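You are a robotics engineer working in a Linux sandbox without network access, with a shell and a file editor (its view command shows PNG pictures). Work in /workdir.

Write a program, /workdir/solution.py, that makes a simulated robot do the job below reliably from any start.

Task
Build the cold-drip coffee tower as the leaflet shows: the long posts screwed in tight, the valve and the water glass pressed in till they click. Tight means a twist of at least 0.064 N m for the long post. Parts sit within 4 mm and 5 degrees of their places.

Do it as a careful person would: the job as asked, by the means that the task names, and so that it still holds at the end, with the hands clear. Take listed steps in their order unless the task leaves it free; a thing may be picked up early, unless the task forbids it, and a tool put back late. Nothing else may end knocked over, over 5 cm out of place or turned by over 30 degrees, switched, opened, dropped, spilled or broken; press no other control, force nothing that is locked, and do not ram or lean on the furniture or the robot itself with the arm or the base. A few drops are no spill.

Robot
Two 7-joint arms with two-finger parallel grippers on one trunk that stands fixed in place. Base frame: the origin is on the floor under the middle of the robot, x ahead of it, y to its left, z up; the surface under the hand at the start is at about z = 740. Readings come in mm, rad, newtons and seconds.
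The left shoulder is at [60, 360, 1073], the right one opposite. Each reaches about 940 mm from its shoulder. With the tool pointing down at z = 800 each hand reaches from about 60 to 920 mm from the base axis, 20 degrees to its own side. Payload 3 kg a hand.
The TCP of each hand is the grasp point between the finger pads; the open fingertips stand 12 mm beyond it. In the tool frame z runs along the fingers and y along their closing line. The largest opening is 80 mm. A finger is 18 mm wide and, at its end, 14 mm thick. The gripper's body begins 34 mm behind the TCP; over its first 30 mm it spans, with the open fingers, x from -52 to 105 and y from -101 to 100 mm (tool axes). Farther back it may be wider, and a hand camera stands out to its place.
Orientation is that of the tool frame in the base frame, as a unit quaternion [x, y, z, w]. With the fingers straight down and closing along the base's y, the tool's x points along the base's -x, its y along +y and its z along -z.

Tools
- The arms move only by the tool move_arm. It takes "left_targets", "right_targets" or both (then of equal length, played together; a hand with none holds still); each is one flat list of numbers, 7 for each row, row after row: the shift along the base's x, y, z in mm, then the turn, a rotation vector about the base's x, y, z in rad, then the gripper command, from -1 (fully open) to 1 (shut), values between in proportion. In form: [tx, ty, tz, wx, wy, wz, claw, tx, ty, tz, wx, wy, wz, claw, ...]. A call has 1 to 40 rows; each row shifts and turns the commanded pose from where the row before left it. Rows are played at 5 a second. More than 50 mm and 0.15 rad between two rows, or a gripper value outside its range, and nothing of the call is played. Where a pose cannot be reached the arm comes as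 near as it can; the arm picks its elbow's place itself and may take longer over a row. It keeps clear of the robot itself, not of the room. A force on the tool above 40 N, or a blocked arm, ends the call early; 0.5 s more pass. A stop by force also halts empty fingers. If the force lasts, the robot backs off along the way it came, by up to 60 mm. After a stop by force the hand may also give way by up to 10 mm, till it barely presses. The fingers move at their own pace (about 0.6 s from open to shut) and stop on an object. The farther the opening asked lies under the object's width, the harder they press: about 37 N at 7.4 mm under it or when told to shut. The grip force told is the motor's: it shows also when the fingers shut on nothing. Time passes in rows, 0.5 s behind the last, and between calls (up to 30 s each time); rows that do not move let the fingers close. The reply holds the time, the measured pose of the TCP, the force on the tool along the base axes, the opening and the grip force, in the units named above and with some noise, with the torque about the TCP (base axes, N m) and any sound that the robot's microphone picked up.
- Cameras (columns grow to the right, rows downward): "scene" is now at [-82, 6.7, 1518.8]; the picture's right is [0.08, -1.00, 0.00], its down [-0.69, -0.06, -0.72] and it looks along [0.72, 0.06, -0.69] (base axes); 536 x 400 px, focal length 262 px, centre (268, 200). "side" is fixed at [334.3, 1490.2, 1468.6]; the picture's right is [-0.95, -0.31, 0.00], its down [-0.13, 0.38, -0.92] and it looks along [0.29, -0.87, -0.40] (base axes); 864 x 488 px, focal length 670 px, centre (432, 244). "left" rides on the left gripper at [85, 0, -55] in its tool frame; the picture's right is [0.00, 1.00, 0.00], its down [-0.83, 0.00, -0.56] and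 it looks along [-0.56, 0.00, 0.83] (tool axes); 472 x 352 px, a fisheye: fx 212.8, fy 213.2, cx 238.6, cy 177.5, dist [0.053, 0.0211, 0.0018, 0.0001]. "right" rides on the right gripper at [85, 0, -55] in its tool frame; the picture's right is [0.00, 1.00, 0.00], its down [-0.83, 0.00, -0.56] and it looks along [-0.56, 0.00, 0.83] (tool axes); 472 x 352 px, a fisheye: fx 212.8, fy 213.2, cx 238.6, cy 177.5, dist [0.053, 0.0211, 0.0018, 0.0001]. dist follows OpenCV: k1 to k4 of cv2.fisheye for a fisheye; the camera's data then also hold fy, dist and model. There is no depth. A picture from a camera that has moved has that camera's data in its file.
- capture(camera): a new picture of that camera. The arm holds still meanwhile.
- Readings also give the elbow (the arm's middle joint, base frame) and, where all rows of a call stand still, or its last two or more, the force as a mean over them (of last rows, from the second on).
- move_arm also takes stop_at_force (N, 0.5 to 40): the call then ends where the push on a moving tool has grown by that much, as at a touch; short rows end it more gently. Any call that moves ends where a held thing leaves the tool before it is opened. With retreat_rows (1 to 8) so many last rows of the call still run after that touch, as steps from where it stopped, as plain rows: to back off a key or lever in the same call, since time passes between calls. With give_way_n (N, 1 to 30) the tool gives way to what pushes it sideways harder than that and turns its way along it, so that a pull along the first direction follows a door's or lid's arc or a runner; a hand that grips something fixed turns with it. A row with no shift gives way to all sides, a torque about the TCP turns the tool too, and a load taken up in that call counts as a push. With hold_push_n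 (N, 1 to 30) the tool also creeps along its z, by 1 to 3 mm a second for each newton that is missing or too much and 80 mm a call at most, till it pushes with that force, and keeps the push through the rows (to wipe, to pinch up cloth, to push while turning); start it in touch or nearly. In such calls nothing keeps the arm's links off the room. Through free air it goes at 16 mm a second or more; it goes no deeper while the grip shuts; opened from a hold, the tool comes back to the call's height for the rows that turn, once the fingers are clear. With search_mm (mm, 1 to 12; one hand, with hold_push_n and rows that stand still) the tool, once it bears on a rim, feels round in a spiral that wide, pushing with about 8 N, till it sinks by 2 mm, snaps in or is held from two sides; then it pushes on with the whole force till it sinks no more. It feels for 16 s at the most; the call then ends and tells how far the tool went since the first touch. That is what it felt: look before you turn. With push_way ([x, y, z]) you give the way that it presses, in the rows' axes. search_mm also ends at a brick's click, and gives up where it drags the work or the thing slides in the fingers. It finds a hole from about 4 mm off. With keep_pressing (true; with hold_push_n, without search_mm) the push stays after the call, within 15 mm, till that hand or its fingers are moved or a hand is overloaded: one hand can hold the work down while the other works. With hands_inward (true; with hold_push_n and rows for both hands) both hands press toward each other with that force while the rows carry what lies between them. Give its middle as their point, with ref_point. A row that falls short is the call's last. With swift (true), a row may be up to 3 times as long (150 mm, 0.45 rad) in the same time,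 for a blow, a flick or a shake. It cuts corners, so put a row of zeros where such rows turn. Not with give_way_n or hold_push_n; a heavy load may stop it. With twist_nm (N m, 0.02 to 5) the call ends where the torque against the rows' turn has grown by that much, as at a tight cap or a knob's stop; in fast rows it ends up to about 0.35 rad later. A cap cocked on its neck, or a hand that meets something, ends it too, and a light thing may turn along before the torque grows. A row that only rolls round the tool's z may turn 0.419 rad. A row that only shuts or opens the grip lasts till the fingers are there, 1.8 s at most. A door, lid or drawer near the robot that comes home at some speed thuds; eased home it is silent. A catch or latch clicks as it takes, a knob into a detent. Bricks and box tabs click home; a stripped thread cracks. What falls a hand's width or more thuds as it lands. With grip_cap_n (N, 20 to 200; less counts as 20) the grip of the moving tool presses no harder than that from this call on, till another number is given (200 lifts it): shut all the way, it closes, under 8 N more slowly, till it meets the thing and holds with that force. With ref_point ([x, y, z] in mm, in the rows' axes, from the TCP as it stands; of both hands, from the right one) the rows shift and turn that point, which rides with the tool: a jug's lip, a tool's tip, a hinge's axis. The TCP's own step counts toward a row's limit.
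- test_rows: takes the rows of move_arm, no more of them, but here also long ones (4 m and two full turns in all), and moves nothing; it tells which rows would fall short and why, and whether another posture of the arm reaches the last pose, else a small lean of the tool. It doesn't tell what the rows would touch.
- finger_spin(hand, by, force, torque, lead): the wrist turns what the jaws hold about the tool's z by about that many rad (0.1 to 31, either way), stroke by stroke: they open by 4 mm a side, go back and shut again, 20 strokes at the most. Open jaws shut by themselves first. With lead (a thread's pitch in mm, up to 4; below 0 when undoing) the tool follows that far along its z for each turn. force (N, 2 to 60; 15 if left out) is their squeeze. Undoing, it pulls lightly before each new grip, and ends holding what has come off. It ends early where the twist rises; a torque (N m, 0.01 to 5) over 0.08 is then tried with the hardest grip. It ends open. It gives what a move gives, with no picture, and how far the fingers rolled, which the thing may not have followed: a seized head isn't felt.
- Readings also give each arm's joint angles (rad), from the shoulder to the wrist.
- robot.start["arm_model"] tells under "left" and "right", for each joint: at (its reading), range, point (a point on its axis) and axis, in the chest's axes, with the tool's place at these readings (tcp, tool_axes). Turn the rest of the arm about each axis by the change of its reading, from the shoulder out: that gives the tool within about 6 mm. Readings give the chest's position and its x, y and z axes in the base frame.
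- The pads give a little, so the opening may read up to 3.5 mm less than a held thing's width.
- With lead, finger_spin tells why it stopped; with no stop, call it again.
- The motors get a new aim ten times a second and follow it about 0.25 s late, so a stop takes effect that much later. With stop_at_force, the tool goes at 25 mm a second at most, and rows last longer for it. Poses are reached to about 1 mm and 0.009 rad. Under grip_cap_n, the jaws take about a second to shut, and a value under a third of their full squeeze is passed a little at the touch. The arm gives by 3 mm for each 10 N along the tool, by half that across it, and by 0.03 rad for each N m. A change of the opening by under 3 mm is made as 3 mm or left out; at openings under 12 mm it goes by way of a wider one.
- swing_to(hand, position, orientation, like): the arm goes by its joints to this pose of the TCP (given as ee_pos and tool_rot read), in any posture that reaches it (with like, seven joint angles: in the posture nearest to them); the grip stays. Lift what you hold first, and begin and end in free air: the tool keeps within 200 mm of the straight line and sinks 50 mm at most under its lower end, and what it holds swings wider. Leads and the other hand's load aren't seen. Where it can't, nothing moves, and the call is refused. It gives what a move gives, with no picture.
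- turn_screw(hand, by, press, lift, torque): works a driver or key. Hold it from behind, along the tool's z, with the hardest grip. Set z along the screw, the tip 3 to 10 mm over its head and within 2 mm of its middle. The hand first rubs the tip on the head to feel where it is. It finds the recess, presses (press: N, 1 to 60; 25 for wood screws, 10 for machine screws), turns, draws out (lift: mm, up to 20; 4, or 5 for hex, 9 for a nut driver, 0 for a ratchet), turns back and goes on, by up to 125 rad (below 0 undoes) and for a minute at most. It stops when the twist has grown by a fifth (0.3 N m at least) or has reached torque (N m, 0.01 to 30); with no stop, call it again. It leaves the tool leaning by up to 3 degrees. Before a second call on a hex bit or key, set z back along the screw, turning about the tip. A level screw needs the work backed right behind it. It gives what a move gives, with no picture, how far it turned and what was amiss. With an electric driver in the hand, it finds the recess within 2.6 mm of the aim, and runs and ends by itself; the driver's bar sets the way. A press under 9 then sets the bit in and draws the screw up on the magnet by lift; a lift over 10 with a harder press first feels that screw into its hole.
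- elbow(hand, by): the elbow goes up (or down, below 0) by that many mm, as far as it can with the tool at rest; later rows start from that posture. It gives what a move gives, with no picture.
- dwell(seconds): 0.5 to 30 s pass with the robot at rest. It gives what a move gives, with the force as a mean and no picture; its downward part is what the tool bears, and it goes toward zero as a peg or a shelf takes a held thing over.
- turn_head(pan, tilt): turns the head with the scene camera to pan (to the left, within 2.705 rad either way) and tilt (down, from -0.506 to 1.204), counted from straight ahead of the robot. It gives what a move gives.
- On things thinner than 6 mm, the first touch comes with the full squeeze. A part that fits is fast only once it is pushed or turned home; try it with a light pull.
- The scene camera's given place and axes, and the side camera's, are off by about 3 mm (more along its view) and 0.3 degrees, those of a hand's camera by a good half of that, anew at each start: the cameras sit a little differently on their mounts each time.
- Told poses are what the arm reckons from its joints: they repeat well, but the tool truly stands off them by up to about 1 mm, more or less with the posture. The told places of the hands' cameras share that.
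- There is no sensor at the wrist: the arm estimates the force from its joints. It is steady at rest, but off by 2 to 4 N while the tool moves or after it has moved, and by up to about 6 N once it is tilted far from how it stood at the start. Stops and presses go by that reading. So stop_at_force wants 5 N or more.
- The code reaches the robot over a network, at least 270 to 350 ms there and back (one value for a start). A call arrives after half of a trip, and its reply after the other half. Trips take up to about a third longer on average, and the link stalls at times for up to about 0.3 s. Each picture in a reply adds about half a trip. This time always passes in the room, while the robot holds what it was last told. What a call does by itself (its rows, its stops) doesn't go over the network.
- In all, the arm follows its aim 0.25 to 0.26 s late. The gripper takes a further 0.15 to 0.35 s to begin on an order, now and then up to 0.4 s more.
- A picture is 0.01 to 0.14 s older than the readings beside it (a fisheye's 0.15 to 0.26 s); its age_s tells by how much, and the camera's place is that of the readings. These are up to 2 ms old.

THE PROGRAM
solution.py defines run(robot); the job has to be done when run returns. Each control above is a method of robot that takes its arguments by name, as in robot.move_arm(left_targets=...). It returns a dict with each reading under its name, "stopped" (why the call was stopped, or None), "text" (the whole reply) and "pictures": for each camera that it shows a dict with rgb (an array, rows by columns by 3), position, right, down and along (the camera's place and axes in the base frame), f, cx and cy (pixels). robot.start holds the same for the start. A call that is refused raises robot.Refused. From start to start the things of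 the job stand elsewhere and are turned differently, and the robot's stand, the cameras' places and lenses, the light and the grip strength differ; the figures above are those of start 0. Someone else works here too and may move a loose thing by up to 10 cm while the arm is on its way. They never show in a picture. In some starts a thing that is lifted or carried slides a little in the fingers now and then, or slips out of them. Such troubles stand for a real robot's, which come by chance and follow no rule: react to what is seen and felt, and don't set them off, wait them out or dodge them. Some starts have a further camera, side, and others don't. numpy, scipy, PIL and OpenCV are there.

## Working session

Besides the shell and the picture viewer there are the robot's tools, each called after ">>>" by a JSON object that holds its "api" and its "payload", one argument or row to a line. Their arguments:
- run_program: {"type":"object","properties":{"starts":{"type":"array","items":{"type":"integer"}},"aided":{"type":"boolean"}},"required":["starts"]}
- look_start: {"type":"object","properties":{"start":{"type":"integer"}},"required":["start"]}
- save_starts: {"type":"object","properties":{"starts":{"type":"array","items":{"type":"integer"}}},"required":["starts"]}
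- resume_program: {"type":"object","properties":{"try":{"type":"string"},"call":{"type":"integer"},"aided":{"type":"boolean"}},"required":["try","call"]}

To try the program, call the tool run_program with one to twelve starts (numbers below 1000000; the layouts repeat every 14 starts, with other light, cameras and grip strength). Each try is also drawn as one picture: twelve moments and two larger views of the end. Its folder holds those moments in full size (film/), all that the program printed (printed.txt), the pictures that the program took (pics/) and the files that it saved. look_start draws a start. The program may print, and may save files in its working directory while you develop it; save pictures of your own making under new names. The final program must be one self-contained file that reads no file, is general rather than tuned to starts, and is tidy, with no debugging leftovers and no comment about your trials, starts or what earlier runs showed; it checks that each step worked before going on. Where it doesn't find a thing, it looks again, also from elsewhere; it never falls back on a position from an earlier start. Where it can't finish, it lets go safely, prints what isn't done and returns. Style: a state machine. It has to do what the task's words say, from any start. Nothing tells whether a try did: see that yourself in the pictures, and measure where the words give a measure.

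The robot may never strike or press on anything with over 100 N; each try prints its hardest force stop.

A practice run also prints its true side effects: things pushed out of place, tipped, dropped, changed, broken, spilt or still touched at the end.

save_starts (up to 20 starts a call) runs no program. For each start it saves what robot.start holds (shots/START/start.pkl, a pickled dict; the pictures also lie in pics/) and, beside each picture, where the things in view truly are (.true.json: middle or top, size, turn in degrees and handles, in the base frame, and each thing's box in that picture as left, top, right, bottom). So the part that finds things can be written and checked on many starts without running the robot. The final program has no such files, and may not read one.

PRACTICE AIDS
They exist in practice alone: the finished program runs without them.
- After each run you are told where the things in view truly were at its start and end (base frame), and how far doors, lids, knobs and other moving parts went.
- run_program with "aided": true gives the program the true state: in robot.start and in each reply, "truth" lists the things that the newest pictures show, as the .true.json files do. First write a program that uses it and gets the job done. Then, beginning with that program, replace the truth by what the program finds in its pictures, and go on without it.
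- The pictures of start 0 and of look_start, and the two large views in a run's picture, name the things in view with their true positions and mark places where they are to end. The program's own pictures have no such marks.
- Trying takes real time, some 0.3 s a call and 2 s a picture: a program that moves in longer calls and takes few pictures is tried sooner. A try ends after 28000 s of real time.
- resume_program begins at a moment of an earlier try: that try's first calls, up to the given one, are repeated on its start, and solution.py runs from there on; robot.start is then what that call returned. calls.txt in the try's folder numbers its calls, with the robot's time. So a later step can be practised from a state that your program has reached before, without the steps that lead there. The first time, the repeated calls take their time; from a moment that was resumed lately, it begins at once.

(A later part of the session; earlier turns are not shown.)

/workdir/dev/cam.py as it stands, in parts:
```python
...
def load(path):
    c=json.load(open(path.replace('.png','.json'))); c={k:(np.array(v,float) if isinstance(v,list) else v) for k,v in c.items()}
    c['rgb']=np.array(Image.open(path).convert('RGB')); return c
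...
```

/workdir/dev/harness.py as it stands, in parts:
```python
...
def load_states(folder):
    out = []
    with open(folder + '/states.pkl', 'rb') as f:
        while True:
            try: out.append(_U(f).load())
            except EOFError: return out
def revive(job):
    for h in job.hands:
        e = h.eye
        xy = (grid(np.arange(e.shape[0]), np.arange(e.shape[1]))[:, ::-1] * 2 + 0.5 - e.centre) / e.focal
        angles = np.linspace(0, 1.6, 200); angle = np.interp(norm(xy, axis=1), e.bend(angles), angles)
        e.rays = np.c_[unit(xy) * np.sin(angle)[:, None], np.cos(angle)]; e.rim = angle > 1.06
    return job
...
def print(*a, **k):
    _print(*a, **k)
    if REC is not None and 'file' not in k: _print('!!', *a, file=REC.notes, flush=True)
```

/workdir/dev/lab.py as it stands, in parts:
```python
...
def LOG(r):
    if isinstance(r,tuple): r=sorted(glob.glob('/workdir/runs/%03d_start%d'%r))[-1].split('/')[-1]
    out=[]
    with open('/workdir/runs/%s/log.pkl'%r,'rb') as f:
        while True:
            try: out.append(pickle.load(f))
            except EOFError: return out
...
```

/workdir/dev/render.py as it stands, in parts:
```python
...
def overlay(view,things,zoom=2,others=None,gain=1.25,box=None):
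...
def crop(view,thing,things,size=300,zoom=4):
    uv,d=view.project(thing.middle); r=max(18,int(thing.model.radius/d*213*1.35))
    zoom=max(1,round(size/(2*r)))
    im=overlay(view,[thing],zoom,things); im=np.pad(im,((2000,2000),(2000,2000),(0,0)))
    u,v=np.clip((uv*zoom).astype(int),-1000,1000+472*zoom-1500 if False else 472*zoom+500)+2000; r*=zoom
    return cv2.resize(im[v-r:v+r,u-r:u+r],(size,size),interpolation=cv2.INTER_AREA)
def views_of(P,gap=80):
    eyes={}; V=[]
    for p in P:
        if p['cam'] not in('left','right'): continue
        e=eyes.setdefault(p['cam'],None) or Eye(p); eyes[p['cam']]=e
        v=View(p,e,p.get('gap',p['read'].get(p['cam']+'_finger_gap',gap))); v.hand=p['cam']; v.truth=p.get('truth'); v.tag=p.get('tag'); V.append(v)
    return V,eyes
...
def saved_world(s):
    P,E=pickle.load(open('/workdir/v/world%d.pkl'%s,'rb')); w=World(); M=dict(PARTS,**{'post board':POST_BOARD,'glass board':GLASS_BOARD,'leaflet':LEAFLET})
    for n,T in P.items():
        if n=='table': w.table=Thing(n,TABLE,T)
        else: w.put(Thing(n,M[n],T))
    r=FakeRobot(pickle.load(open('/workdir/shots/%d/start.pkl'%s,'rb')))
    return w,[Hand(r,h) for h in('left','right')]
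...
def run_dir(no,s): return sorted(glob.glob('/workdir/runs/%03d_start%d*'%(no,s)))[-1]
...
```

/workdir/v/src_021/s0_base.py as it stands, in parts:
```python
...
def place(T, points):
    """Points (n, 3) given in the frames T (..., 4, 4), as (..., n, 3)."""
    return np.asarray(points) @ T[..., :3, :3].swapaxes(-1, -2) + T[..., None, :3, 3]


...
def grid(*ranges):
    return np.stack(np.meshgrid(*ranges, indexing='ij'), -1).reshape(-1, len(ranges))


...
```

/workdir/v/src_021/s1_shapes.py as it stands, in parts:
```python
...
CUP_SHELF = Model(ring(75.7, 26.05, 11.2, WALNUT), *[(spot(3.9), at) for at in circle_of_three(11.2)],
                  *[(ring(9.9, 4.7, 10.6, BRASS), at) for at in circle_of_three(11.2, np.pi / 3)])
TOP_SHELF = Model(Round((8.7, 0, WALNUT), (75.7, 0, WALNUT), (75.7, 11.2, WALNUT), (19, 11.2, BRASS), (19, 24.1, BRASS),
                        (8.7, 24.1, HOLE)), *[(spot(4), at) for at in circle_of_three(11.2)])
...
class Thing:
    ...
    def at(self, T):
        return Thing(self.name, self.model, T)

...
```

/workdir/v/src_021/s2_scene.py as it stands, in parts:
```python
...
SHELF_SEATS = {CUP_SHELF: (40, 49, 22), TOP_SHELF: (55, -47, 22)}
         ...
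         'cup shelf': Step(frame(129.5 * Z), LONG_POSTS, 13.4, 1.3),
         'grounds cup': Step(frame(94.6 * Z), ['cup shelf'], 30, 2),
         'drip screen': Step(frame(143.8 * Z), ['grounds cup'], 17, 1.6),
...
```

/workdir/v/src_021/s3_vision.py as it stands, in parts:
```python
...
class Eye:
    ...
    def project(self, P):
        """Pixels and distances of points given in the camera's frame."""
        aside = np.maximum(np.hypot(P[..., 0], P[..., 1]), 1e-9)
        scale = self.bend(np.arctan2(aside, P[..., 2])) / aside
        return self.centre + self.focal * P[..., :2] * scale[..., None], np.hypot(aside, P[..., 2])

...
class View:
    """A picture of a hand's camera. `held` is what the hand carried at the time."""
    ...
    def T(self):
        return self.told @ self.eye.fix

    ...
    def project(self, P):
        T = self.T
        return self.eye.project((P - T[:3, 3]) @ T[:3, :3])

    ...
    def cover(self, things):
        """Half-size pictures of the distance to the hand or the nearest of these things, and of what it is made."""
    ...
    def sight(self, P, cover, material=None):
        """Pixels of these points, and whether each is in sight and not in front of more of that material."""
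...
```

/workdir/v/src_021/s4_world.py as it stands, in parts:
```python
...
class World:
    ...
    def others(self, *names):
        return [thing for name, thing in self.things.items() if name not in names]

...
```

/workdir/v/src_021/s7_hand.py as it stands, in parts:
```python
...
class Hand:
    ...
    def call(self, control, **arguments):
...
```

```bash
cd /workdir && sed -n 1,330p src/s3_vision.py | grep -v '^\s*$' | sed -n 1,215p
```

```text
# ------------------------------------------------------------------------------------------------ vision
# Each material's look as a mix of (share, brightness, warmth, greenness, and the spread of these three),
# all as logarithms against the table top's colour.
COLOURS = {
    WOOD: [(0.90, -0.07, 0.73, 0.109, 0.21, 0.09, 0.018), (0.10, 0.22, 0.40, 0.065, 0.17, 0.14, 0.023)],
    BIRCH: [(0.89, 0.11, 0.43, 0.101, 0.18, 0.07, 0.018), (0.11, -0.34, 0.49, 0.099, 0.34, 0.08, 0.018)],
    WALNUT: [(0.50, -0.73, 0.74, 0.009, 0.16, 0.11, 0.020), (0.34, -0.98, 0.95, 0.041, 0.19, 0.09, 0.026),
             (0.16, -0.28, 0.39, 0.001, 0.23, 0.14, 0.030)],
    BRASS: [(0.52, -0.93, 1.73, 0.387, 0.19, 0.13, 0.046), (0.30, -0.71, 1.37, 0.301, 0.27, 0.13, 0.050),
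            (0.18, -0.31, 1.00, 0.240, 0.34, 0.17, 0.049)],
    GLASS: [(0.60, -0.09, 0.13, 0.098, 0.19, 0.08, 0.022), (0.40, -0.24, 0.23, 0.092, 0.17, 0.09, 0.021)],
    STEEL: [(0.57, -0.24, 0.24, 0.055, 0.23, 0.09, 0.018), (0.27, 0.31, 0.07, 0.043, 0.26, 0.09, 0.018),
            (0.15, -0.41, 0.49, 0.076, 0.17, 0.08, 0.019)],
    WHITE: [(1.00, 0.27, 0.18, 0.060, 0.21, 0.09, 0.018)],
    BLACK: [(0.65, -1.41, 0.18, 0.015, 0.41, 0.13, 0.028), (0.35, -1.89, 0.33, -0.016, 0.26, 0.19, 0.046)],
    FLOOR: [(0.76, -0.15, 0.56, 0.047, 0.26, 0.11, 0.018), (0.24, -1.12, 0.15, 0.048, 0.46, 0.56, 0.055)],
    CLOTH: [(0.64, -0.46, 0.51, -0.088, 0.47, 0.14, 0.056), (0.36, -0.98, 1.05, -0.335, 0.44, 0.24, 0.118)],
    GROUNDS: [(1.00, -1.70, 0.51, -0.056, 0.20, 0.09, 0.033)],
    HOLE: [(0.64, -2.18, 0.51, -0.078, 0.20, 0.24, 0.057), (0.36, -1.58, 1.06, 0.036, 0.21, 0.16, 0.071)],
    INK: [(1.00, -0.60, -0.10, 0.030, 0.30, 0.20, 0.040)],
}
FAR = 1e4
def told_pose(picture):
    return frame(picture['position'], spin(rotvec(np.c_[picture['right'], picture['down'], picture['along']])))
class Eye:
    """One hand's camera: its lens, its colour balance, its told place on the tool and the correction of that."""
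    def __init__(self, picture, tool):
        self.mount = inv(tool) @ told_pose(picture)
        self.focal, self.centre = np.array([picture['f'], picture['fy']]), np.array([picture['cx'], picture['cy']])
        self.dist, self.size = np.array(picture['dist']), np.array(picture['rgb'].shape[1::-1])
        self.fix, self.table_colour, self.hands = np.eye(4), np.array([0.66, 0.46, 0.27]), {}
        self.shape = tuple(self.size[::-1] // 2)
        xy = (grid(np.arange(self.shape[0]), np.arange(self.shape[1]))[:, ::-1] * 2 + 0.5 - self.centre) / self.focal
        angles = np.linspace(0, 1.6, 200)
        angle = np.interp(norm(xy, axis=1), self.bend(angles), angles)
        self.rays = np.c_[unit(xy) * np.sin(angle)[:, None], np.cos(angle)]
        self.rim = angle > 1.06
    def bend(self, angle):
        k, a = self.dist, angle * angle
        return angle * (1 + a * (k[0] + a * (k[1] + a * (k[2] + a * k[3]))))
    def project(self, P):
        """Pixels and distances of points given in the camera's frame."""
        aside = np.maximum(np.hypot(P[..., 0], P[..., 1]), 1e-9)
        scale = self.bend(np.arctan2(aside, P[..., 2])) / aside
        return self.centre + self.focal * P[..., :2] * scale[..., None], np.hypot(aside, P[..., 2])
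    def hand_depth(self, gap):
        """Distance to the own hand along each ray; nought outside the lens's circle."""
        gap = round(gap)
        if gap not in self.hands:
            T = self.mount @ self.fix
            rays, depth = self.rays @ T[:3, :3].T + 1e-9, np.where(self.rim, 0, FAR)
            for block in hand_blocks(gap):
                a, b = (block.low - 2.5 - T[:3, 3]) / rays, (block.high + 2.5 - T[:3, 3]) / rays
                enter, leave = np.minimum(a, b).max(1), np.maximum(a, b).min(1)
                depth = np.where((enter < leave) & (enter > 0), np.minimum(depth, enter), depth)
            self.hands[gap] = depth
        return self.hands[gap]
class View:
    """A picture of a hand's camera. `held` is what the hand carried at the time."""
    def __init__(self, picture, eye, gap):
        self.eye, self.gap, self.rgb, self.traced, self.held = eye, gap, picture['rgb'], {}, []
        self.told = told_pose(picture)
        self.tool = self.told @ inv(eye.mount)
    @property
    def T(self):
        return self.told @ self.eye.fix
    @cached_property
    def tone(self):
        """Brightness, warmth and greenness of each pixel."""
        r, g, b = np.log(self.rgb / (255 * self.eye.table_colour) * [1.3, 1, 0.6] + 0.08).transpose(2, 0, 1)
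        return np.stack([(r + g + b) / 3, r - b, g - (r + b) / 2], -1).astype(np.float32)
    @cached_property
    def materials(self):
        """For each material, how far each pixel looks like it rather than like anything else (0 to 1)."""
        tone = cv2.GaussianBlur(self.tone, (0, 0), 0.7).transpose(2, 0, 1).copy()
        like = np.zeros((len(COLOURS),) + tone.shape[1:], np.float32)
        for material, mix in COLOURS.items():
            for share, *numbers in mix:
                off = sum(((tone[k] - numbers[k]) / numbers[k + 3]) ** 2 for k in range(3))
                like[material] += share / math.prod(numbers[3:]) * (1 + off / 8) ** -5.5
        usual = like.mean(0) + 0.15 * (like[WOOD] + like[BIRCH] + like[FLOOR]) + 0.01
        return like / (like + usual)
    def project(self, P):
        T = self.T
        return self.eye.project((P - T[:3, 3]) @ T[:3, :3])
    def pixel(self, uv, stride=1):
        """Row and column indices for these pixels."""
        col, row = (np.clip(uv[..., k] + 0.5, 0, self.eye.size[k] - 1).astype(int) // stride for k in range(2))
        return row, col
    def trace(self, thing):
        """The rays that meet the thing's round pieces, at what distance and on what material."""
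        local, known = inv(thing.T) @ self.T, self.traced.get(thing.name)
        if known is None or np.abs(known[0] - local).max() > 1 or np.abs(known[0] - local)[:, :3].max() > 0.02:
            model, start = thing.model, local[:3, 3]
            rays, towards = self.eye.rays @ local[:3, :3].T, model.middle - start
            along = rays @ towards
            half = model.radius ** 2 - towards @ towards + along ** 2
            live = np.flatnonzero((half > 0) & (along > -model.radius))
            reached, end = np.maximum(along - np.sqrt(np.abs(half)), 5), along + np.sqrt(np.abs(half))
            met = np.zeros(len(rays), bool)
            for _ in range(40 if model.rounds else 0):
                gap = model.distance(start + rays[live] * reached[live, None], model.rounds)
                reached[live] += np.maximum(gap, 0.6)
                met[live[gap < 0.4]] = True
                live = live[(gap >= 0.4) & (reached[live] < end[live])]
            material = model.material(start + rays[met] * reached[met, None])
            known = self.traced[thing.name] = local, np.flatnonzero(met), reached[met], material
        return known[1:]
    def cover(self, things):
        """Half-size pictures of the distance to the hand or the nearest of these things, and of what it is made."""
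        depth = self.eye.hand_depth(self.gap).copy()
        family = np.zeros(len(depth), np.uint8)
        for thing in things + self.held:
            rays, distance, material = self.trace(thing)
            nearer = distance < depth[rays]
            depth[rays[nearer]], family[rays[nearer]] = distance[nearer], FAMILY[material[nearer]]
        depth = depth.reshape(self.eye.shape).astype(np.float32)
        depth[[0, -1]] = depth[:, [0, -1]] = 0
        return cv2.erode(depth, np.ones((3, 3))), cv2.dilate(family.reshape(self.eye.shape), np.ones((3, 3)))
    def sight(self, P, cover, material=None):
        """Pixels of these points, and whether each is in sight and not in front of more of that material."""
        uv, distance = self.project(P)
        cell = self.pixel(uv, 2)
        seen = cover[0][cell] > distance - 4
        if material is not None:
            seen &= (cover[0][cell] == FAR) | (cover[1][cell] != FAMILY[material])
        return uv, seen
    def match(self, P, material, cover):
        """For sets of points (..., n, 3) whose first half should show a material and whose second half should not:
        each half's agreement, and the share of it that tells, as (2, ..., 2)."""
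        uv, seen = self.sight(P, cover, material)
        agree = (2 * self.materials[(material,) + self.pixel(uv)] - 1) * seen
        halves = seen.shape[:-1] + (2, -1)
        return np.array([agree.reshape(halves).mean(-1) * [1, -1], seen.reshape(halves).mean(-1)])
    def measure(self, thing, reach, cover):
        """Seeks the thing's edges within `reach` pixels. Gives for each its point, its outward way, how far out
        it was found (mm), pixels per mm, how clear it was (0 to 1) and its material."""
        T = thing.T
        eye = (inv(T) @ self.T)[:3, 3]
        step = max(3 * norm(eye - thing.model.middle) / self.eye.focal[0], 1.5)
        P, tangent, out, material = thing.model.edges(eye, step)
        P, tangent, out = place(T, P), tangent @ T[:3, :3].T, out @ T[:3, :3].T
        uv, seen = self.sight(P, cover)
        P, tangent, out, material, uv = P[seen], tangent[seen], out[seen], material[seen], uv[seen]
        if not len(P):
            return np.zeros((0, 10))
        along = unit(self.project(P + 0.3 * tangent)[0] - uv)
        across = along[:, ::-1] * [1, -1]
        scale = ((self.project(P + 0.3 * out)[0] - uv) * across).sum(1) / 0.3
        across, scale = across * np.sign(scale)[:, None], np.abs(scale)
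        ticks = np.arange(-2 * reach - 6, 2 * reach + 7) / 2
        lines = uv[:, None] + ticks[:, None] * across[:, None]
        tone = sum(cv2.remap(self.tone, (lines + side * along[:, None]).astype(np.float32), None, cv2.INTER_CUBIC)
                   for side in (-0.7, 0.7)) / 2
        tone = tone * [1, 1, 1.5] * np.exp(0.5 * tone[..., :1])
        slope = norm(tone[:, 6:-4] + tone[:, 7:-3] - tone[:, 4:-6] - tone[:, 3:-7], axis=-1) / 2
        inside = self.materials[(material[:, None],) + self.pixel(lines)]
        drop = (inside[:, :-12] + inside[:, 2:-10] - inside[:, 10:-2] - inside[:, 12:]) / 2
        drawn = material == INK
        slope[drawn], drop[drawn] = np.maximum((tone[:, :-10] + tone[:, 10:] - 2 * tone[:, 5:-5])[drawn] @ [1, 1, 0], 0), 0.5
        peak = (slope[:, 1:-1] >= slope[:, :-2]) & (slope[:, 1:-1] > slope[:, 2:])
        clear = peak * slope[:, 1:-1] / (slope[:, 1:-1] + 0.12) * np.clip(0.3 + drop, 0.05, 1)
        best = (clear * np.exp(-(ticks[6:-6] / reach) ** 2)).argmax(1)
        rows = np.arange(len(P))
        a, b, c = (slope[rows, best + k] for k in range(3))
        offset = ticks[6 + best] + np.clip((a - c) / np.minimum(a - 2 * b + c, -1e-6), -1, 1) / 4
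        return np.c_[P, out, offset / scale, scale, clear[rows, best], material]
def twist(step, about):
    """The rigid motion for a shift (first three) and a turn about a point (last three)."""
    R = spin(step[3:])
    return frame(about + step[:3] - R @ about, R)
def edge_terms(edges, about, reach):
    """Linear terms of a rigid motion about a point, the misfits and the weights, for measured edges."""
    P, out, offset, scale, clear = edges[:, :3], edges[:, 3:6], *edges[:, 6:9].T
    weight = clear * scale ** 2 / (1 + (offset * scale / (0.25 * reach)) ** 2) ** 2
    return np.c_[out, np.cross(P - about, out)], offset, weight
def fit(thing, views, others, spread, reaches=(6, 4, 3, 2, 2), along=()):
    """Moves a thing, and `along` with it, onto their edges in the views. `spread` is how far it may be off: along
    and about its own axes. Gives the thing at its new pose and the share of the edges that were found there."""
    group, motion, moved = [thing, *along], np.eye(4), np.zeros(6)
    sights = [(member, view, view.cover(others + [t for t in group if t is not member])) for member in group for view in views]
    prior, basis = np.diag(0.6 / np.square(spread)), np.kron(np.eye(2), thing.T[:3, :3])
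    for reach in reaches:
        edges = np.concatenate([view.measure(member.at(motion @ member.T), reach, cover) for member, view, cover in sights])
        for _ in range(3):
            middle = place(motion, [thing.middle])[0]
            J, offset, weight = edge_terms(edges, middle, reach)
            J = J @ basis
            step = np.linalg.solve(J.T * weight @ J + prior, J.T @ (weight * offset) - prior @ moved)
            moved += step
            edges[:, 6] -= J @ step
            motion = twist(basis @ step, middle) @ motion
    found = np.minimum(edges[:, 8] / 0.35, 1) * np.exp(-(edges[:, 6] * edges[:, 7]) ** 2 / 1.5)
    weight = (np.bincount(edges[:, 9].astype(int)) + 10.0)[edges[:, 9].astype(int)] ** -0.5
    return thing.at(motion @ thing.T), found @ weight / (weight.sum() + 1)
def rate(model, middles, ups, views, covers):
    """How well a round model with these middles and axes matches the views' colours (1 at best)."""
    total = np.zeros((2, len(middles), 2))
    for view, cover in zip(views, covers):
        back = view.T[:3, 3] - middles
        slant = np.round(np.degrees(angle_between(back, ups)) / 10).astype(int) * 10
        kinds, which = np.unique(slant, return_inverse=True)
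        P, material = (np.array(rows)[which] for rows in zip(*map(model.template, kinds)))
        nearness = (250 / np.maximum(norm(back, axis=1, keepdims=True), 150)) ** 2
        total += nearness * view.match(place(frame(middles, axes(ups, back)), P), material, cover)
    return total[0] / (total[1] + 0.2) @ [0.6, 0.4]
def best_views(point, views, things, count):
    """The nearest views that have this point in sight, and their covers."""
    around = point + 25 * np.r_[np.eye(3), -np.eye(3)[:2]]
    views = [view for view in views if view.sight(around, view.cover([]))[1].mean() > 0.5]
    views = sorted(views, key=lambda view: norm(view.T[:3, 3] - point))[:count]
    return views, [view.cover(things) for view in views]
def share_of(material, points, views, things, blur=5):
    """How far the views show this material at these points, where no known thing accounts for it."""
    total, sight = np.zeros(len(points)), np.zeros(len(points))
```

```bash
cd /workdir && cat > dev/cv.py <<'EOF'
"""cv.py run:start:call[,call...] ... the captures of these calls (or the next after them), with the world drawn"""
from render import *
ims=[]
for a in sys.argv[1:]:
    no,s,calls=a.split(':'); log=LOG((int(no),int(s))); st=load_states(run_dir(int(no),int(s)))
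    for c in map(int,calls.split(',')):
        while log[c][0]!='capture': c+=1
        job=revive([x for x in st if x[0]<=c][-1][2]); side=log[c][1]['camera']; h=[h for h in job.hands if h.side==side][0]
        k=c
        while side+'_finger_gap' not in log[k][2]: k-=1
        v=View(log[c][2]['pictures'][side],h.eye,log[k][2][side+'_finger_gap'])
        im=overlay(v,job.world.others()) if os.environ.get('O') else cv2.resize(np.clip(v.rgb*1.25,0,255).astype(np.uint8),None,fx=2,fy=2,interpolation=cv2.INTER_CUBIC)
        im=np.ascontiguousarray(im[40:664,120:824]); cv2.putText(im,'%s:%s:%d'%(no,s,c),(5,20),0,0.6,(255,255,0),2); ims.append(im)
n=min(len(ims),2 if len(ims)==4 else 3); ims+=[ims[0]*0]*(-len(ims)%n)
im=np.vstack([np.hstack(ims[k:k+n]) for k in range(0,len(ims),n)])
if im.shape[1]>1500: im=cv2.resize(im,None,fx=1500/im.shape[1],fy=1500/im.shape[1],interpolation=cv2.INTER_AREA)
cv2.imwrite('/workdir/v/cv.png',im[...,::-1])
EOF
./py cv.py 21:7:60 21:4:297,300 21:12:462 && echo ok
```

```text
ok
```

View /workdir/v/cv.png

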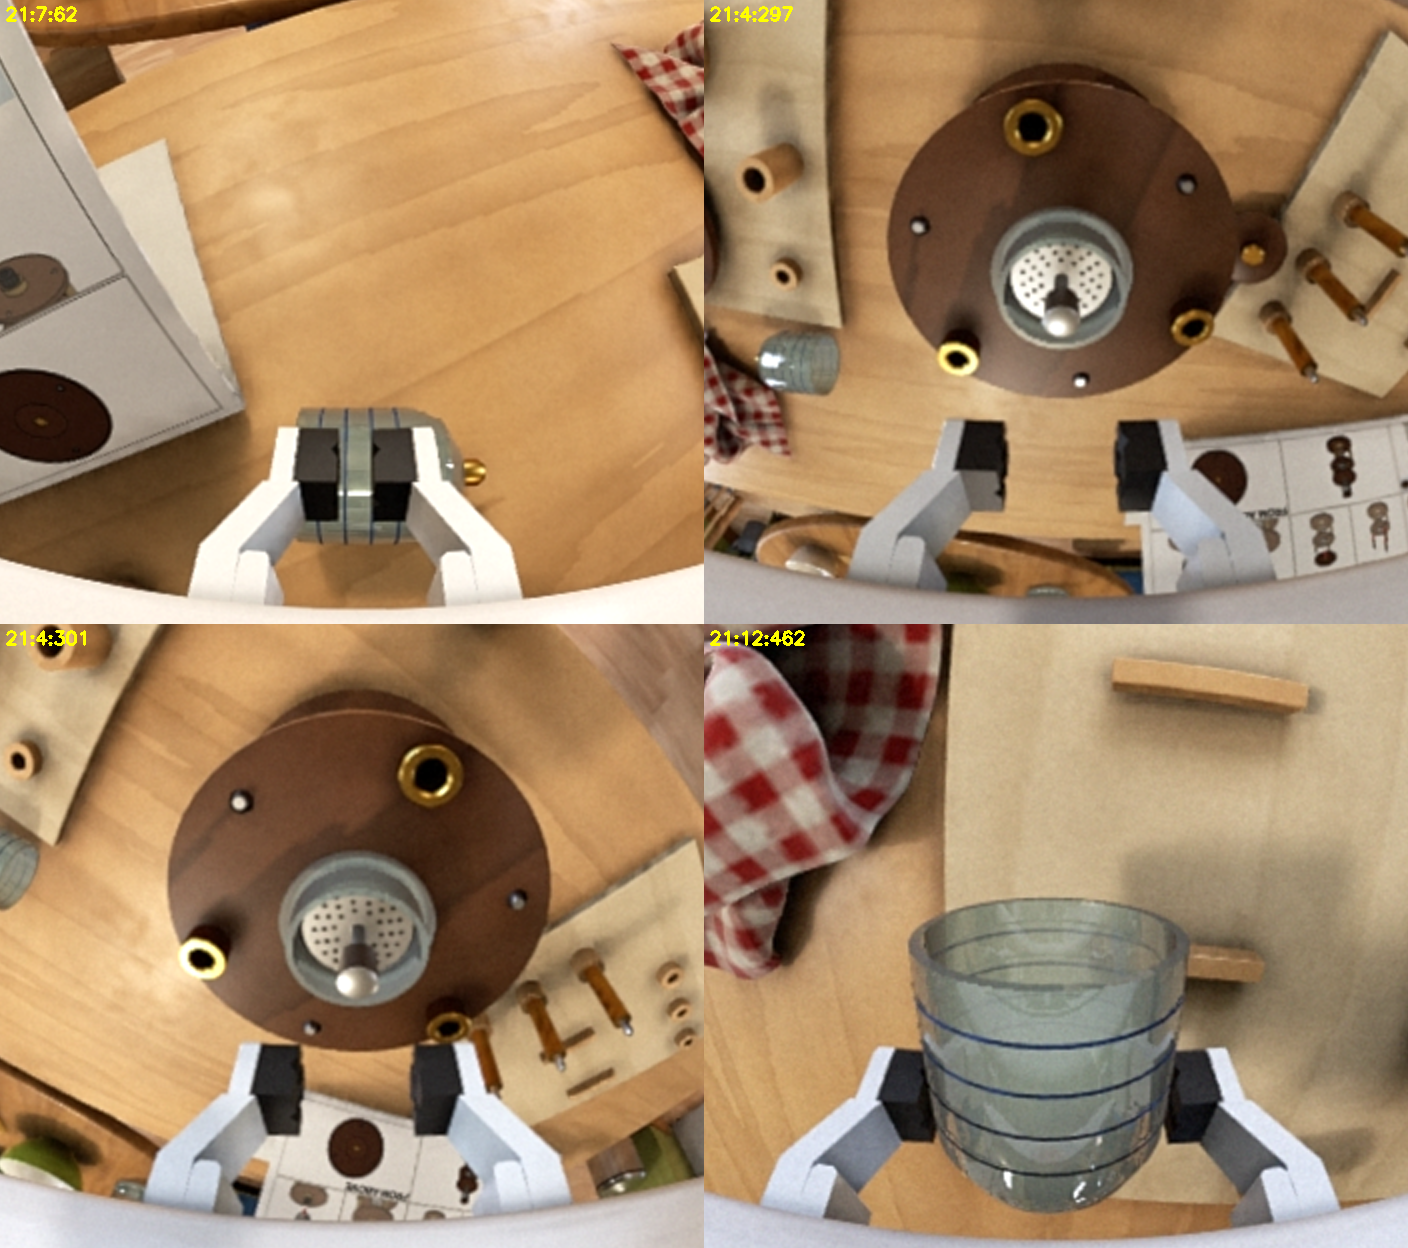

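```bash
cd /workdir && grep -h -A4 "== check" runs/017_start*/notes.txt runs/021_start*/notes.txt | grep "check\|sits" | sed 's/.*== check//; s/  */ /g' | paste -sd' ' | sed 's/ \(flask\|cup shelf\|grounds cup\|drip screen\|short post\|top shelf\|lid\)/\n\1/g' | sed 's/short post ./short post/' | sort | awk '{k=$1 $2; if (k!="shortpost" || n++%3==0) print}' | cut -c1-110
cat > dev/t15.py <<'EOF'
from render import *
log=LOG((21,0)); st=load_states(run_dir(21,0)); ims=[]
for board,first in (('post board','grounds cup'),('glass board','valve')):
    c0=[x[0] for x in st if x[2].name==first and x[1]=='grasp'][0]; job=revive(st[-1][2]); T=job.world[board].T
    V=[]
    for c in range(c0,len(log)):
        if log[c][0]=='capture':
            side=log[c][1]['camera']; h=[h for h in job.hands if h.side==side][0]; v=View(log[c][2]['pictures'][side],h.eye,80)
            p=place(T,[SHELF_SEATS[CUP_SHELF if board=='post board' else TOP_SHELF]])
            if v.sight(p+grid([-40,40],[-40,40],[0]),v.cover([]))[1].all(): V.append((norm((v.T[:3,3]-p[0])*[1,1,0.3]),c,v))
    for _,c,v in sorted(V,key=lambda x:x[0])[:2]:
        P=place(T,np.c_[grid(np.arange(130,-130,-0.5),np.arange(-120,140,0.5))[:,::-1],np.full(520*520,22)])
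        uv=v.project(P)[0].reshape(520,520,2).astype(np.float32); im=np.clip(cv2.remap(v.rgb,uv,None,cv2.INTER_CUBIC)*1.2,0,255).astype(np.uint8)
        for x in range(-100,140,20): cv2.putText(im,str(x),((x+120)*2-8,515),0,0.35,(0,0,255)); im[500:505,(x+120)*2]=0
        for y in range(-120,130,20): cv2.putText(im,str(y),(8,(130-y)*2+4),0,0.35,(0,0,255)); im[(130-y)*2,:6]=0
        for x in range(-100,140,20):
            for y in range(-120,130,20): im[(130-y)*2,(x+120)*2]=(0,0,255)
        ims.append(im); print(board,c)
cv2.imwrite('/workdir/v/cv.png',np.vstack([np.hstack(ims[:2]),np.hstack(ims[2:])])[...,::-1])
EOF
./py t15.py && echo ok
```

```text
cup shelf  sits [0.57 0.43 0.31 0.25 0.19] [-1. 0.05 -0.41] 0.23 
cup shelf  sits [0.59 0.46 0.28 0.26 0.19] [-0.24 0.34 -0.13] 0.23 
cup shelf  sits [0.59 0.54 0.27 0.26 0.23] [0.38 -0.17 -0.17] 0.20 
cup shelf  sits [0.63 0.51 0.34 0.3 0.25] [-0.12 0.77 -0.19] 0.54 
cup shelf  sits [0.63 0.58 0.32 0.29 0.22] [-0.16 -0.05 0. ] 0.41 
cup shelf  sits [0.68 0.63 0.35 0.3 0.27] [0.67 0.19 0.13] 0.38 
cup shelf  sits [0.68 0.63 0.36 0.31 0.25] [0.46 0.19 0.38] 0.19 
cup shelf  sits [0.71 0.63 0.36 0.34 0.29] [0.28 0.01 -0.42] 0.09 
drip screen  sits [0.27 0.24 0.26 0.17 0.17] [0.15 -0.15 0.12] 0.33 
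drip screen  sits [0.35 0.26 0.18 0.19 0.17] [0.11 0.09 0.12] 0.23 
drip screen  sits [0.38 0.39 0.41 0.4 0.33] [0.33 -0.11 7.78] 0.05 
drip screen  sits [0.4 0.44 0.44 0.43 0.36] [0.4 -0.48 7.7 ] 0.26 
drip screen  sits [0.5 0.4 0.3 0.33 0.33] [0.14 -0.37 -0.23] 0.57 
drip screen  sits [0.52 0.4 0.32 0.3 0.37] [-0.07 0. -0. ] 0.45 
drip screen  sits [0.53 0.4 0.35 0.33 0.31] [-0.28 -0.07 -0.3 ] 0.38 
drip screen  sits [0.55 0.43 0.27 0.25 0.25] [0.22 -0.66 -0.43] 0.19 
flask  sits [0.7 0.66 0.46] [0.26 0.69 0.88] 0.49 
flask  sits [0.72 0.66 0.5 ] [0.22 -0.27 0.88] 0.10 
flask  sits [0.72 0.67 0.48] [-0.25 -0.51 0.83] 0.42 
flask  sits [0.73 0.62 0.35] [0.62 0.18 0.06] 0.13 
flask  sits [0.73 0.67 0.39] [1.01 0.09 0.47] 0.47 
flask  sits [0.73 0.69 0.49] [0.67 0.41 1.2 ] 0.25 
flask  sits [0.74 0.68 0.47] [0.12 -0.46 0.54] 0.41 
flask  sits [0.74 0.69 0.48] [0.63 0.02 0.93] 0.26 
grounds cup  sits [0.66 0.42 0.28 0.32 0.24 0.21 0.17 0.21 0.22] [1.22 -0.44 -0.04] 0.19 
grounds cup  sits [0.67 0.43 0.25 0.27 0.23 0.21 0.18 0.14 0.23] [0.69 0.04 -0.3 ] 0.21 
grounds cup  sits [0.68 0.52 0.33 0.2 0.13 0.1 0.12 0.09 0.05] [0.75 -0.28 0.81] 0.05 
grounds cup  sits [0.7 0.52 0.36 0.19 0.09 0.06 0.09 0.07 0.04] [0.14 -0.01 0.74] 0.34 
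grounds cup  sits [0.72 0.47 0.3 0.23 0.14 0.09 0.13 0.09 0.08] [-0.18 0.33 0.86] 0.26 
grounds cup  sits [0.75 0.67 0.5 0.32 0.26 0.17 0.14 0.03 0.02] [0.67 0. 0.39] 0.20 
grounds cup  sits [0.75 0.68 0.53 0.38 0.26 0.2 0.18 0.05 0.02] [1.21 -0.27 0.65] 0.14 
grounds cup  sits [0.76 0.68 0.51 0.37 0.26 0.18 0.17 0.08 0.04] [0.45 -0.94 0.44] 0.19 
lid  sits [0.62 0.55 0.27] [-0.09 0.21 0.74] 0.14 
lid  sits [0.63 0.54 0.27] [-0.37 0.37 0.28] 0.28 
lid  sits [0.63 0.56 0.31] [-0.2 -1.36 0.89] 0.56 
lid  sits [0.63 0.57 0.31] [0.52 -0.14 0.5 ] 0.18 
short post  sits [0.48 0.36 0.3 0.24 0.2 ] [0.27 -0.02 0.02] 0.11 
short post  sits [0.57 0.38 0.3 0.31 0.28] [-0.2 0.05 0.06] 0.27 
short post  sits [0.62 0.45 0.41 0.33 0.31] [0.26 -0.05 0.22] 0.29 
short post  sits [0.64 0.5 0.42 0.37 0.34] [0.3 -0.26 0.06] 0.51 
short post  sits [0.69 0.62 0.48 0.46 0.37] [0.12 0.62 0.06] 1.20 
short post  sits [0.74 0.59 0.54 0.45 0.44] [-0.28 0.65 0.03] 0.18 
short post  sits [0.77 0.6 0.53 0.49 0.51] [0.6 -0.36 0.11] 0.25 
top shelf  sits [0.64 0.47 0.27 0.2 0.2 ] [-0.07 -0.38 -0.78] 0.28 
top shelf  sits [0.65 0.56 0.29 0.25 0.23] [0.84 -0.28 0.14] 0.65
top shelf  sits [0.68 0.57 0.3 0.27 0.23] [-0.41 -0.76 -0.04] 0.28 
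top shelf  sits [0.68 0.62 0.31 0.26 0.25] [-0.02 0.51 0.47] 0.58 
top shelf  sits [0.69 0.46 0.31 0.26 0.24] [-0.21 -0.44 -0.53] 0.32 
top shelf  sits [0.7 0.59 0.32 0.29 0.24] [0.73 -0.09 -0.18] 0.25 
top shelf  sits [0.78 0.73 0.42 0.34 0.27] [0.8 -0.39 -0.01] 0.22 
post board 330
post board 323
glass board 396
glass board 424
ok
```

View /workdir/v/cv.png

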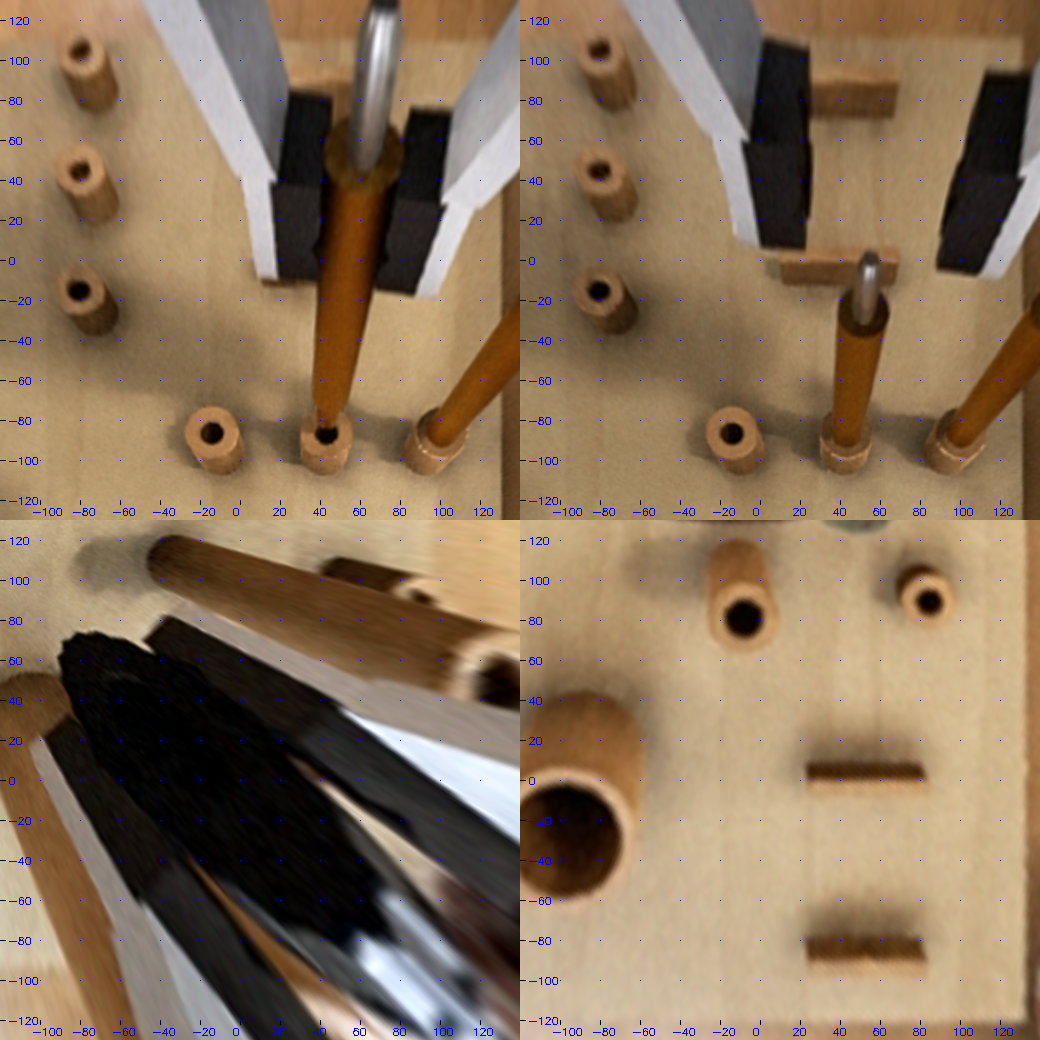

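```bash
cd /workdir && sed -n '/^class Model/,/^class Thing/p' src/s1_shapes.py | grep -v '^\s*$' | head -70; grep -n "valve\|WRONG" runs/021_start0/notes.txt | head -24 | cut -c1-130; awk '/== accept water glass/{p=1} p' runs/021_start0/notes.txt | cut -c1-150 | head -52
```

```text
class Model:
    """A rigid body: a main solid and further ones at offsets. Its origin is the middle of its foot."""
    def __init__(self, main, *others):
        self.pieces = [(main, np.zeros(3))] + [(solid, np.array(at, float)) for solid, at in others]
        self.rounds = [piece for piece in self.pieces if isinstance(piece[0], Round)]
        self.skins, self.templates = {}, {}
        points = self.surface(12)
        self.middle = (points.min(0) + points.max(0)) / 2 * (Z if isinstance(main, Round) else 1)
        self.radius = norm(points - self.middle, axis=1).max()
    def distance(self, P, pieces=None):
        return np.min([solid.probe(P - at)[0] for solid, at in pieces or self.pieces], 0)
    def material(self, P):
        gaps, materials = zip(*(solid.probe(P - at) for solid, at in self.pieces))
        return np.choose(np.argmin(gaps, 0), materials)
    def surface(self, step):
        if step not in self.skins:
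            self.skins[step] = np.concatenate([solid.surface(step) + at for solid, at in self.pieces])
        return self.skins[step]
    def edges(self, eye, step):
        """Points, tangents, outward ways and inner materials of the edges that the body doesn't hide itself."""
        rows = np.concatenate([solid.edges(eye - at, step) + np.r_[at, [0] * 7] for solid, at in self.pieces])
        P, tangent = rows[:, :3], unit(rows[:, 3:6])
        back = unit(eye - P)
        out = unit(np.cross(tangent, back))
        out *= np.sign((out * rows[:, 6:9]).sum(1))[:, None]
        ticks = np.geomspace(2.5, min(2 * self.radius, 150), 24)
        gaps = self.distance((P + 0.8 * out * (rows[:, 9:] != INK))[:, None] + ticks[:, None] * back[:, None])
        seen = (gaps.min(1) > -0.3) & (gaps[:, 1:] + gaps[:, :-1] > np.diff(ticks) - 1.5).all(1)
        return P[seen], tangent[seen], out[seen], rows[seen, 9].astype(int)
    def template(self, degrees):
        """How the main solid looks from this far off its axis, on the side of x: points about the middle
        and their materials, first within the outline and then as many just outside it."""
        if degrees not in self.templates:
            solid, cell, count = self.pieces[0][0], max(self.radius / 28, 1), 90
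            view = turn(Y, math.radians(degrees))
            ticks, depths = np.arange(-36, 37) * cell, span(self.radius, -self.radius, 1)
            P = (grid(ticks, ticks, depths) @ view.T).reshape(len(ticks) ** 2, -1, 3)
            gap, material = solid.probe(P + self.middle)
            hit, nearest = gap.min(1) < 0.2, gap.min(1)
            first = np.arange(len(P)), np.where(hit, (gap < 0.2).argmax(1), gap.argmin(1))
            rng = np.random.default_rng(0)
            shown = material[first][hit]
            rarity = np.bincount(shown)[shown] ** -0.4
            inner = rng.choice(np.flatnonzero(hit), count, p=rarity / rarity.sum())
            outer = rng.choice(np.flatnonzero((nearest > cell) & (nearest < 3 * cell + 3)), count)
            chosen = np.r_[inner, outer]
            self.templates[degrees] = P[first][chosen], material[first][chosen]
        return self.templates[degrees]
def ring(outer, inner, height, material):
    return Round((inner, 0, material), (outer, 0, material), (outer, height, material), (inner, height, HOLE))
def holder(outer, inner, height):
    return Round((0, -1, WOOD), (outer, -1, WOOD), (outer, height, WOOD), (inner, height, HOLE), (inner, 0.5, HOLE),
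                 (0, 0.5, HOLE))
def spot(radius):
    """The dark mouth of a hole."""
    return Round((0, -0.2, HOLE), (radius, -0.2, HOLE), (radius, 0, HOLE), (0, 0, HOLE))
def circle_of_three(z, start=0.0):
    return [np.array([62 * math.cos(a), 62 * math.sin(a), z]) for a in start + np.arange(3) * 2 * np.pi / 3]
def post(stud_radius, stud, metal, length):
    return Model(Round((0, 0, metal), (stud_radius, 0, metal), (stud_radius, stud, BRASS), (7.2, stud, BRASS),
                       (7.2, length - 13.4, BRASS), (3.35, length - 13.4, STEEL), (3.35, length - 3, STEEL),
                       (2.1, length, STEEL), (0, length, STEEL)))
BASE = Model(Round((0, 0, WALNUT), (80, 0, WALNUT), (80, 18.1, WALNUT), (30.2, 18.1, HOLE), (30.2, 11.2, WOOD),
                   (0, 11.2, WOOD)), *[(spot(4.95), at) for at in circle_of_three(18.1)])
CUP_SHELF = Model(ring(75.7, 26.05, 11.2, WALNUT), *[(spot(3.9), at) for at in circle_of_three(11.2)],
                  *[(ring(9.9, 4.7, 10.6, BRASS), at) for at in circle_of_three(11.2, np.pi / 3)])
TOP_SHELF = Model(Round((8.7, 0, WALNUT), (75.7, 0, WALNUT), (75.7, 11.2, WALNUT), (19, 11.2, BRASS), (19, 24.1, BRASS),
                        (8.7, 24.1, HOLE)), *[(spot(4), at) for at in circle_of_three(11.2)])
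LONG_POST, SHORT_POST = post(5, 11.2, STEEL, 136), post(4, 15.8, BRASS, 88)
FLASK = Model(Round((0, 0, GLASS), (26, 0, GLASS), (29, 2.5, GLASS), (29, 28.9, WHITE), (29, 37.5, GLASS),
28:     foresee valve 8.95
167:      followed WRONG [-0.1 2.1 -2. ] tilt -3 yaw 0.0
170:     load 0.49 [0.12 0.53 -0. ] 0.36 gap 11.50 WRONG [-0.2 2. -2.9] tilt -2 yaw 0.0
177:     load 0.47 [-0.75 0.14 0.01] 0.65 gap 11.50 WRONG [-0.1 -0.9 -3.2] tilt 2 yaw 0.0
282:     plan valve r c9.1 tilt23 phi75 h56 [625.95 -104.3  761.23]
283:383 865s == grasp valve
287:392 896s == lift valve
289:     load 0.49 [8.22 0.25 10.23] 16.65 gap 28.00 WRONG [-1.  4.  1.5] tilt 15 yaw 0.0
290:394 897s == carry valve
292:395 904s == lay valve
293:     load 0.60 [0.11 0.12 0.11] 0.08 gap 28.00 WRONG [1.9 -2.1 3.7] tilt 16 yaw 0.0
295:400 912s == choose valve
296:     plan valve l c2.7 tilt30 phi45 h56 seat
297:400 912s == grasp valve
300:      followed WRONG [1.6 5.7 3.7] tilt 3 yaw 0.0
301:!! valve: it lies otherwise than it did
302:403 925s == recover valve
303:403 925s == choose valve
304:     plan valve l c2.8 tilt27 phi45 h56 seat
305:403 925s == grasp valve
307:      followed WRONG [1.9 5.6 3. ] tilt 3 yaw 0.0
309:      followed WRONG [2. 5.4 2.8] tilt 3 yaw 0.0
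311:412 940s == lift valve
313:     load 0.65 [-0.2  0.08 -0.48] 0.12 gap 30.80 WRONG [1.8 4.9 1.6] tilt 3 yaw 0.0
450 1028s == accept water glass
     TRUTH water glass [0.6 1.1 0.3] 0 base [0.6 1.1 -0. ] 0
450 1028s == choose water glass
     plan lid l c1.0 tilt15 phi-15 h27 seat
450 1028s == grasp lid
     follow 0.46 [0.48 -0.51 0.02] 0.31
      rival 0.56 [-8.88 3.96 -4.1 ] 170.85
      followed WRONG [8.7 -3.1 3.2] tilt -171 yaw 0.0
!! lid: it lies otherwise than it did
453 1037s == recover lid
453 1037s == choose lid
     plan lid l c13.9 tilt24 phi-165 h8 [684.7 336.2 766.37]
453 1037s == grasp lid
     follow 0.27 [1.04 -0.53 -0.25] 0.17
      rival 0.67 [7.3 -2.99 5.02] 171.25
!! lid: it lies otherwise than it did
455 1072s == recover lid
455 1072s == choose lid
     plan lid l c1.0 tilt15 phi-15 h27 seat
455 1072s == grasp lid
     follow 0.44 [0.35 -0.24 -0.54] 0.46
      rival 0.55 [-0.99  0.2 -10.21] 172.00
      followed WRONG [1. 0.5 9.3] tilt -172 yaw 0.0
!! lid: it lies otherwise than it did
457 1077s == recover lid
458 1080s == choose lid
     plan lid NONE seat
!! lid: no hand can get at it
458 1080s == recover lid
458 1080s == choose lid
458 1080s == search lid
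     found [[(0.69, 'lid', [651, 259, 754]), (0.69, 'lid', [651, 259, 755])]]
     TRUTH lid [0.9 0.2 -0.4] 0 base [0.6 1.1 -0. ] 0
466 1093s == choose lid
     plan lid l c0.6 tilt3 phi0 h24 seat
466 1093s == grasp lid
     follow 0.58 [0.15 -0.27 0.2 ] 1.00
     follow 0.56 [0.1 -0.05 0.12] 0.63
     gap -1.70 [-0.43 0.15 -0.09]
475 1113s == lift lid
     load 0.16 [-0.31 0.27 -0.48] 0.04 gap 14.30 
477 1114s == carry lid
     setting l c0.2 tilt0 phi-0 h24
478 1120s == insert lid
      held [0.29 0.31 0.34 0.09 0.16 0.29 0.02] [0.2, 0.5, 3.3, 11.5, 7.5, 0.4, 14.5] True
     load 0.29 [-0.13 0.14 -0.07] 0.10 gap 14.30 
     tower 0.64 0 [-0.22 1.81 -1.05] [0.26 0.1 1.94] 
      held [0.3 0.36 0.31 0.3 0.09 0.29] [0.0, 2.4, 4.8, 0.0, 11.6, 1.3] True
     load 0.36 [-0.87 -0.03 2.17] 1.02 gap 14.30 
     tower 0.65 0 [0.29 -0.32 -0.91] [0.27 0.05 0.29] 
     [484] move_arm: stopped in row 13 (left hand): the force on the tool changed by as much as was asked; the commanded pose now l
     peck [0. 0.] 0.00 -> [-0.03 -0.19 -0.58] True
```

```bash
cd /workdir && cat > dev/cc.py <<'EOF'
"""cc.py run:start:name:call[,call...] ... crops round a thing (or the load) as the next saved state has it"""
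from render import *
ims=[]
for a in sys.argv[1:]:
    no,s,name,calls=a.split(':'); log=LOG((int(no),int(s))); st=load_states(run_dir(int(no),int(s)))
    for c in map(int,calls.split(',')):
        while log[c][0]!='capture': c+=1
        job=revive([x for x in st if x[0]>=c][0][2]); side=log[c][1]['camera']; h=[h for h in job.hands if h.side==side][0]
        k=c
        while side+'_finger_gap' not in log[k][2]: k-=1
        v=View(log[c][2]['pictures'][side],h.eye,log[k][2][side+'_finger_gap'])
        t=job.world[name] if name in job.world.things else h.load.at(v.tool@h.load.T) if log[k][2][side+'_finger_gap']<h.gap+3 else h.held
        uv,d=v.project(t.middle); r=max(18,int(t.model.radius/d*213*1.35)); im=np.pad(np.clip(v.rgb*1.5,0,255).astype(np.uint8),((400,400),(400,400),(0,0))); u,w=uv.astype(int)+400
        im=np.vstack([cv2.resize(im[w-r:w+r,u-r:u+r],(250,250),interpolation=cv2.INTER_CUBIC),crop(v,t,[t],250)]); cv2.putText(im,'%s:%d'%(s,c),(5,15),0,0.5,(255,255,0),1); ims.append(im)
cv2.imwrite('/workdir/v/cv.png',np.hstack(ims)[...,::-1])
EOF
./py cc.py 21:0:valve:393,402,405,413 21:0:lid:452,476 && echo ok
```

```text
ok
```

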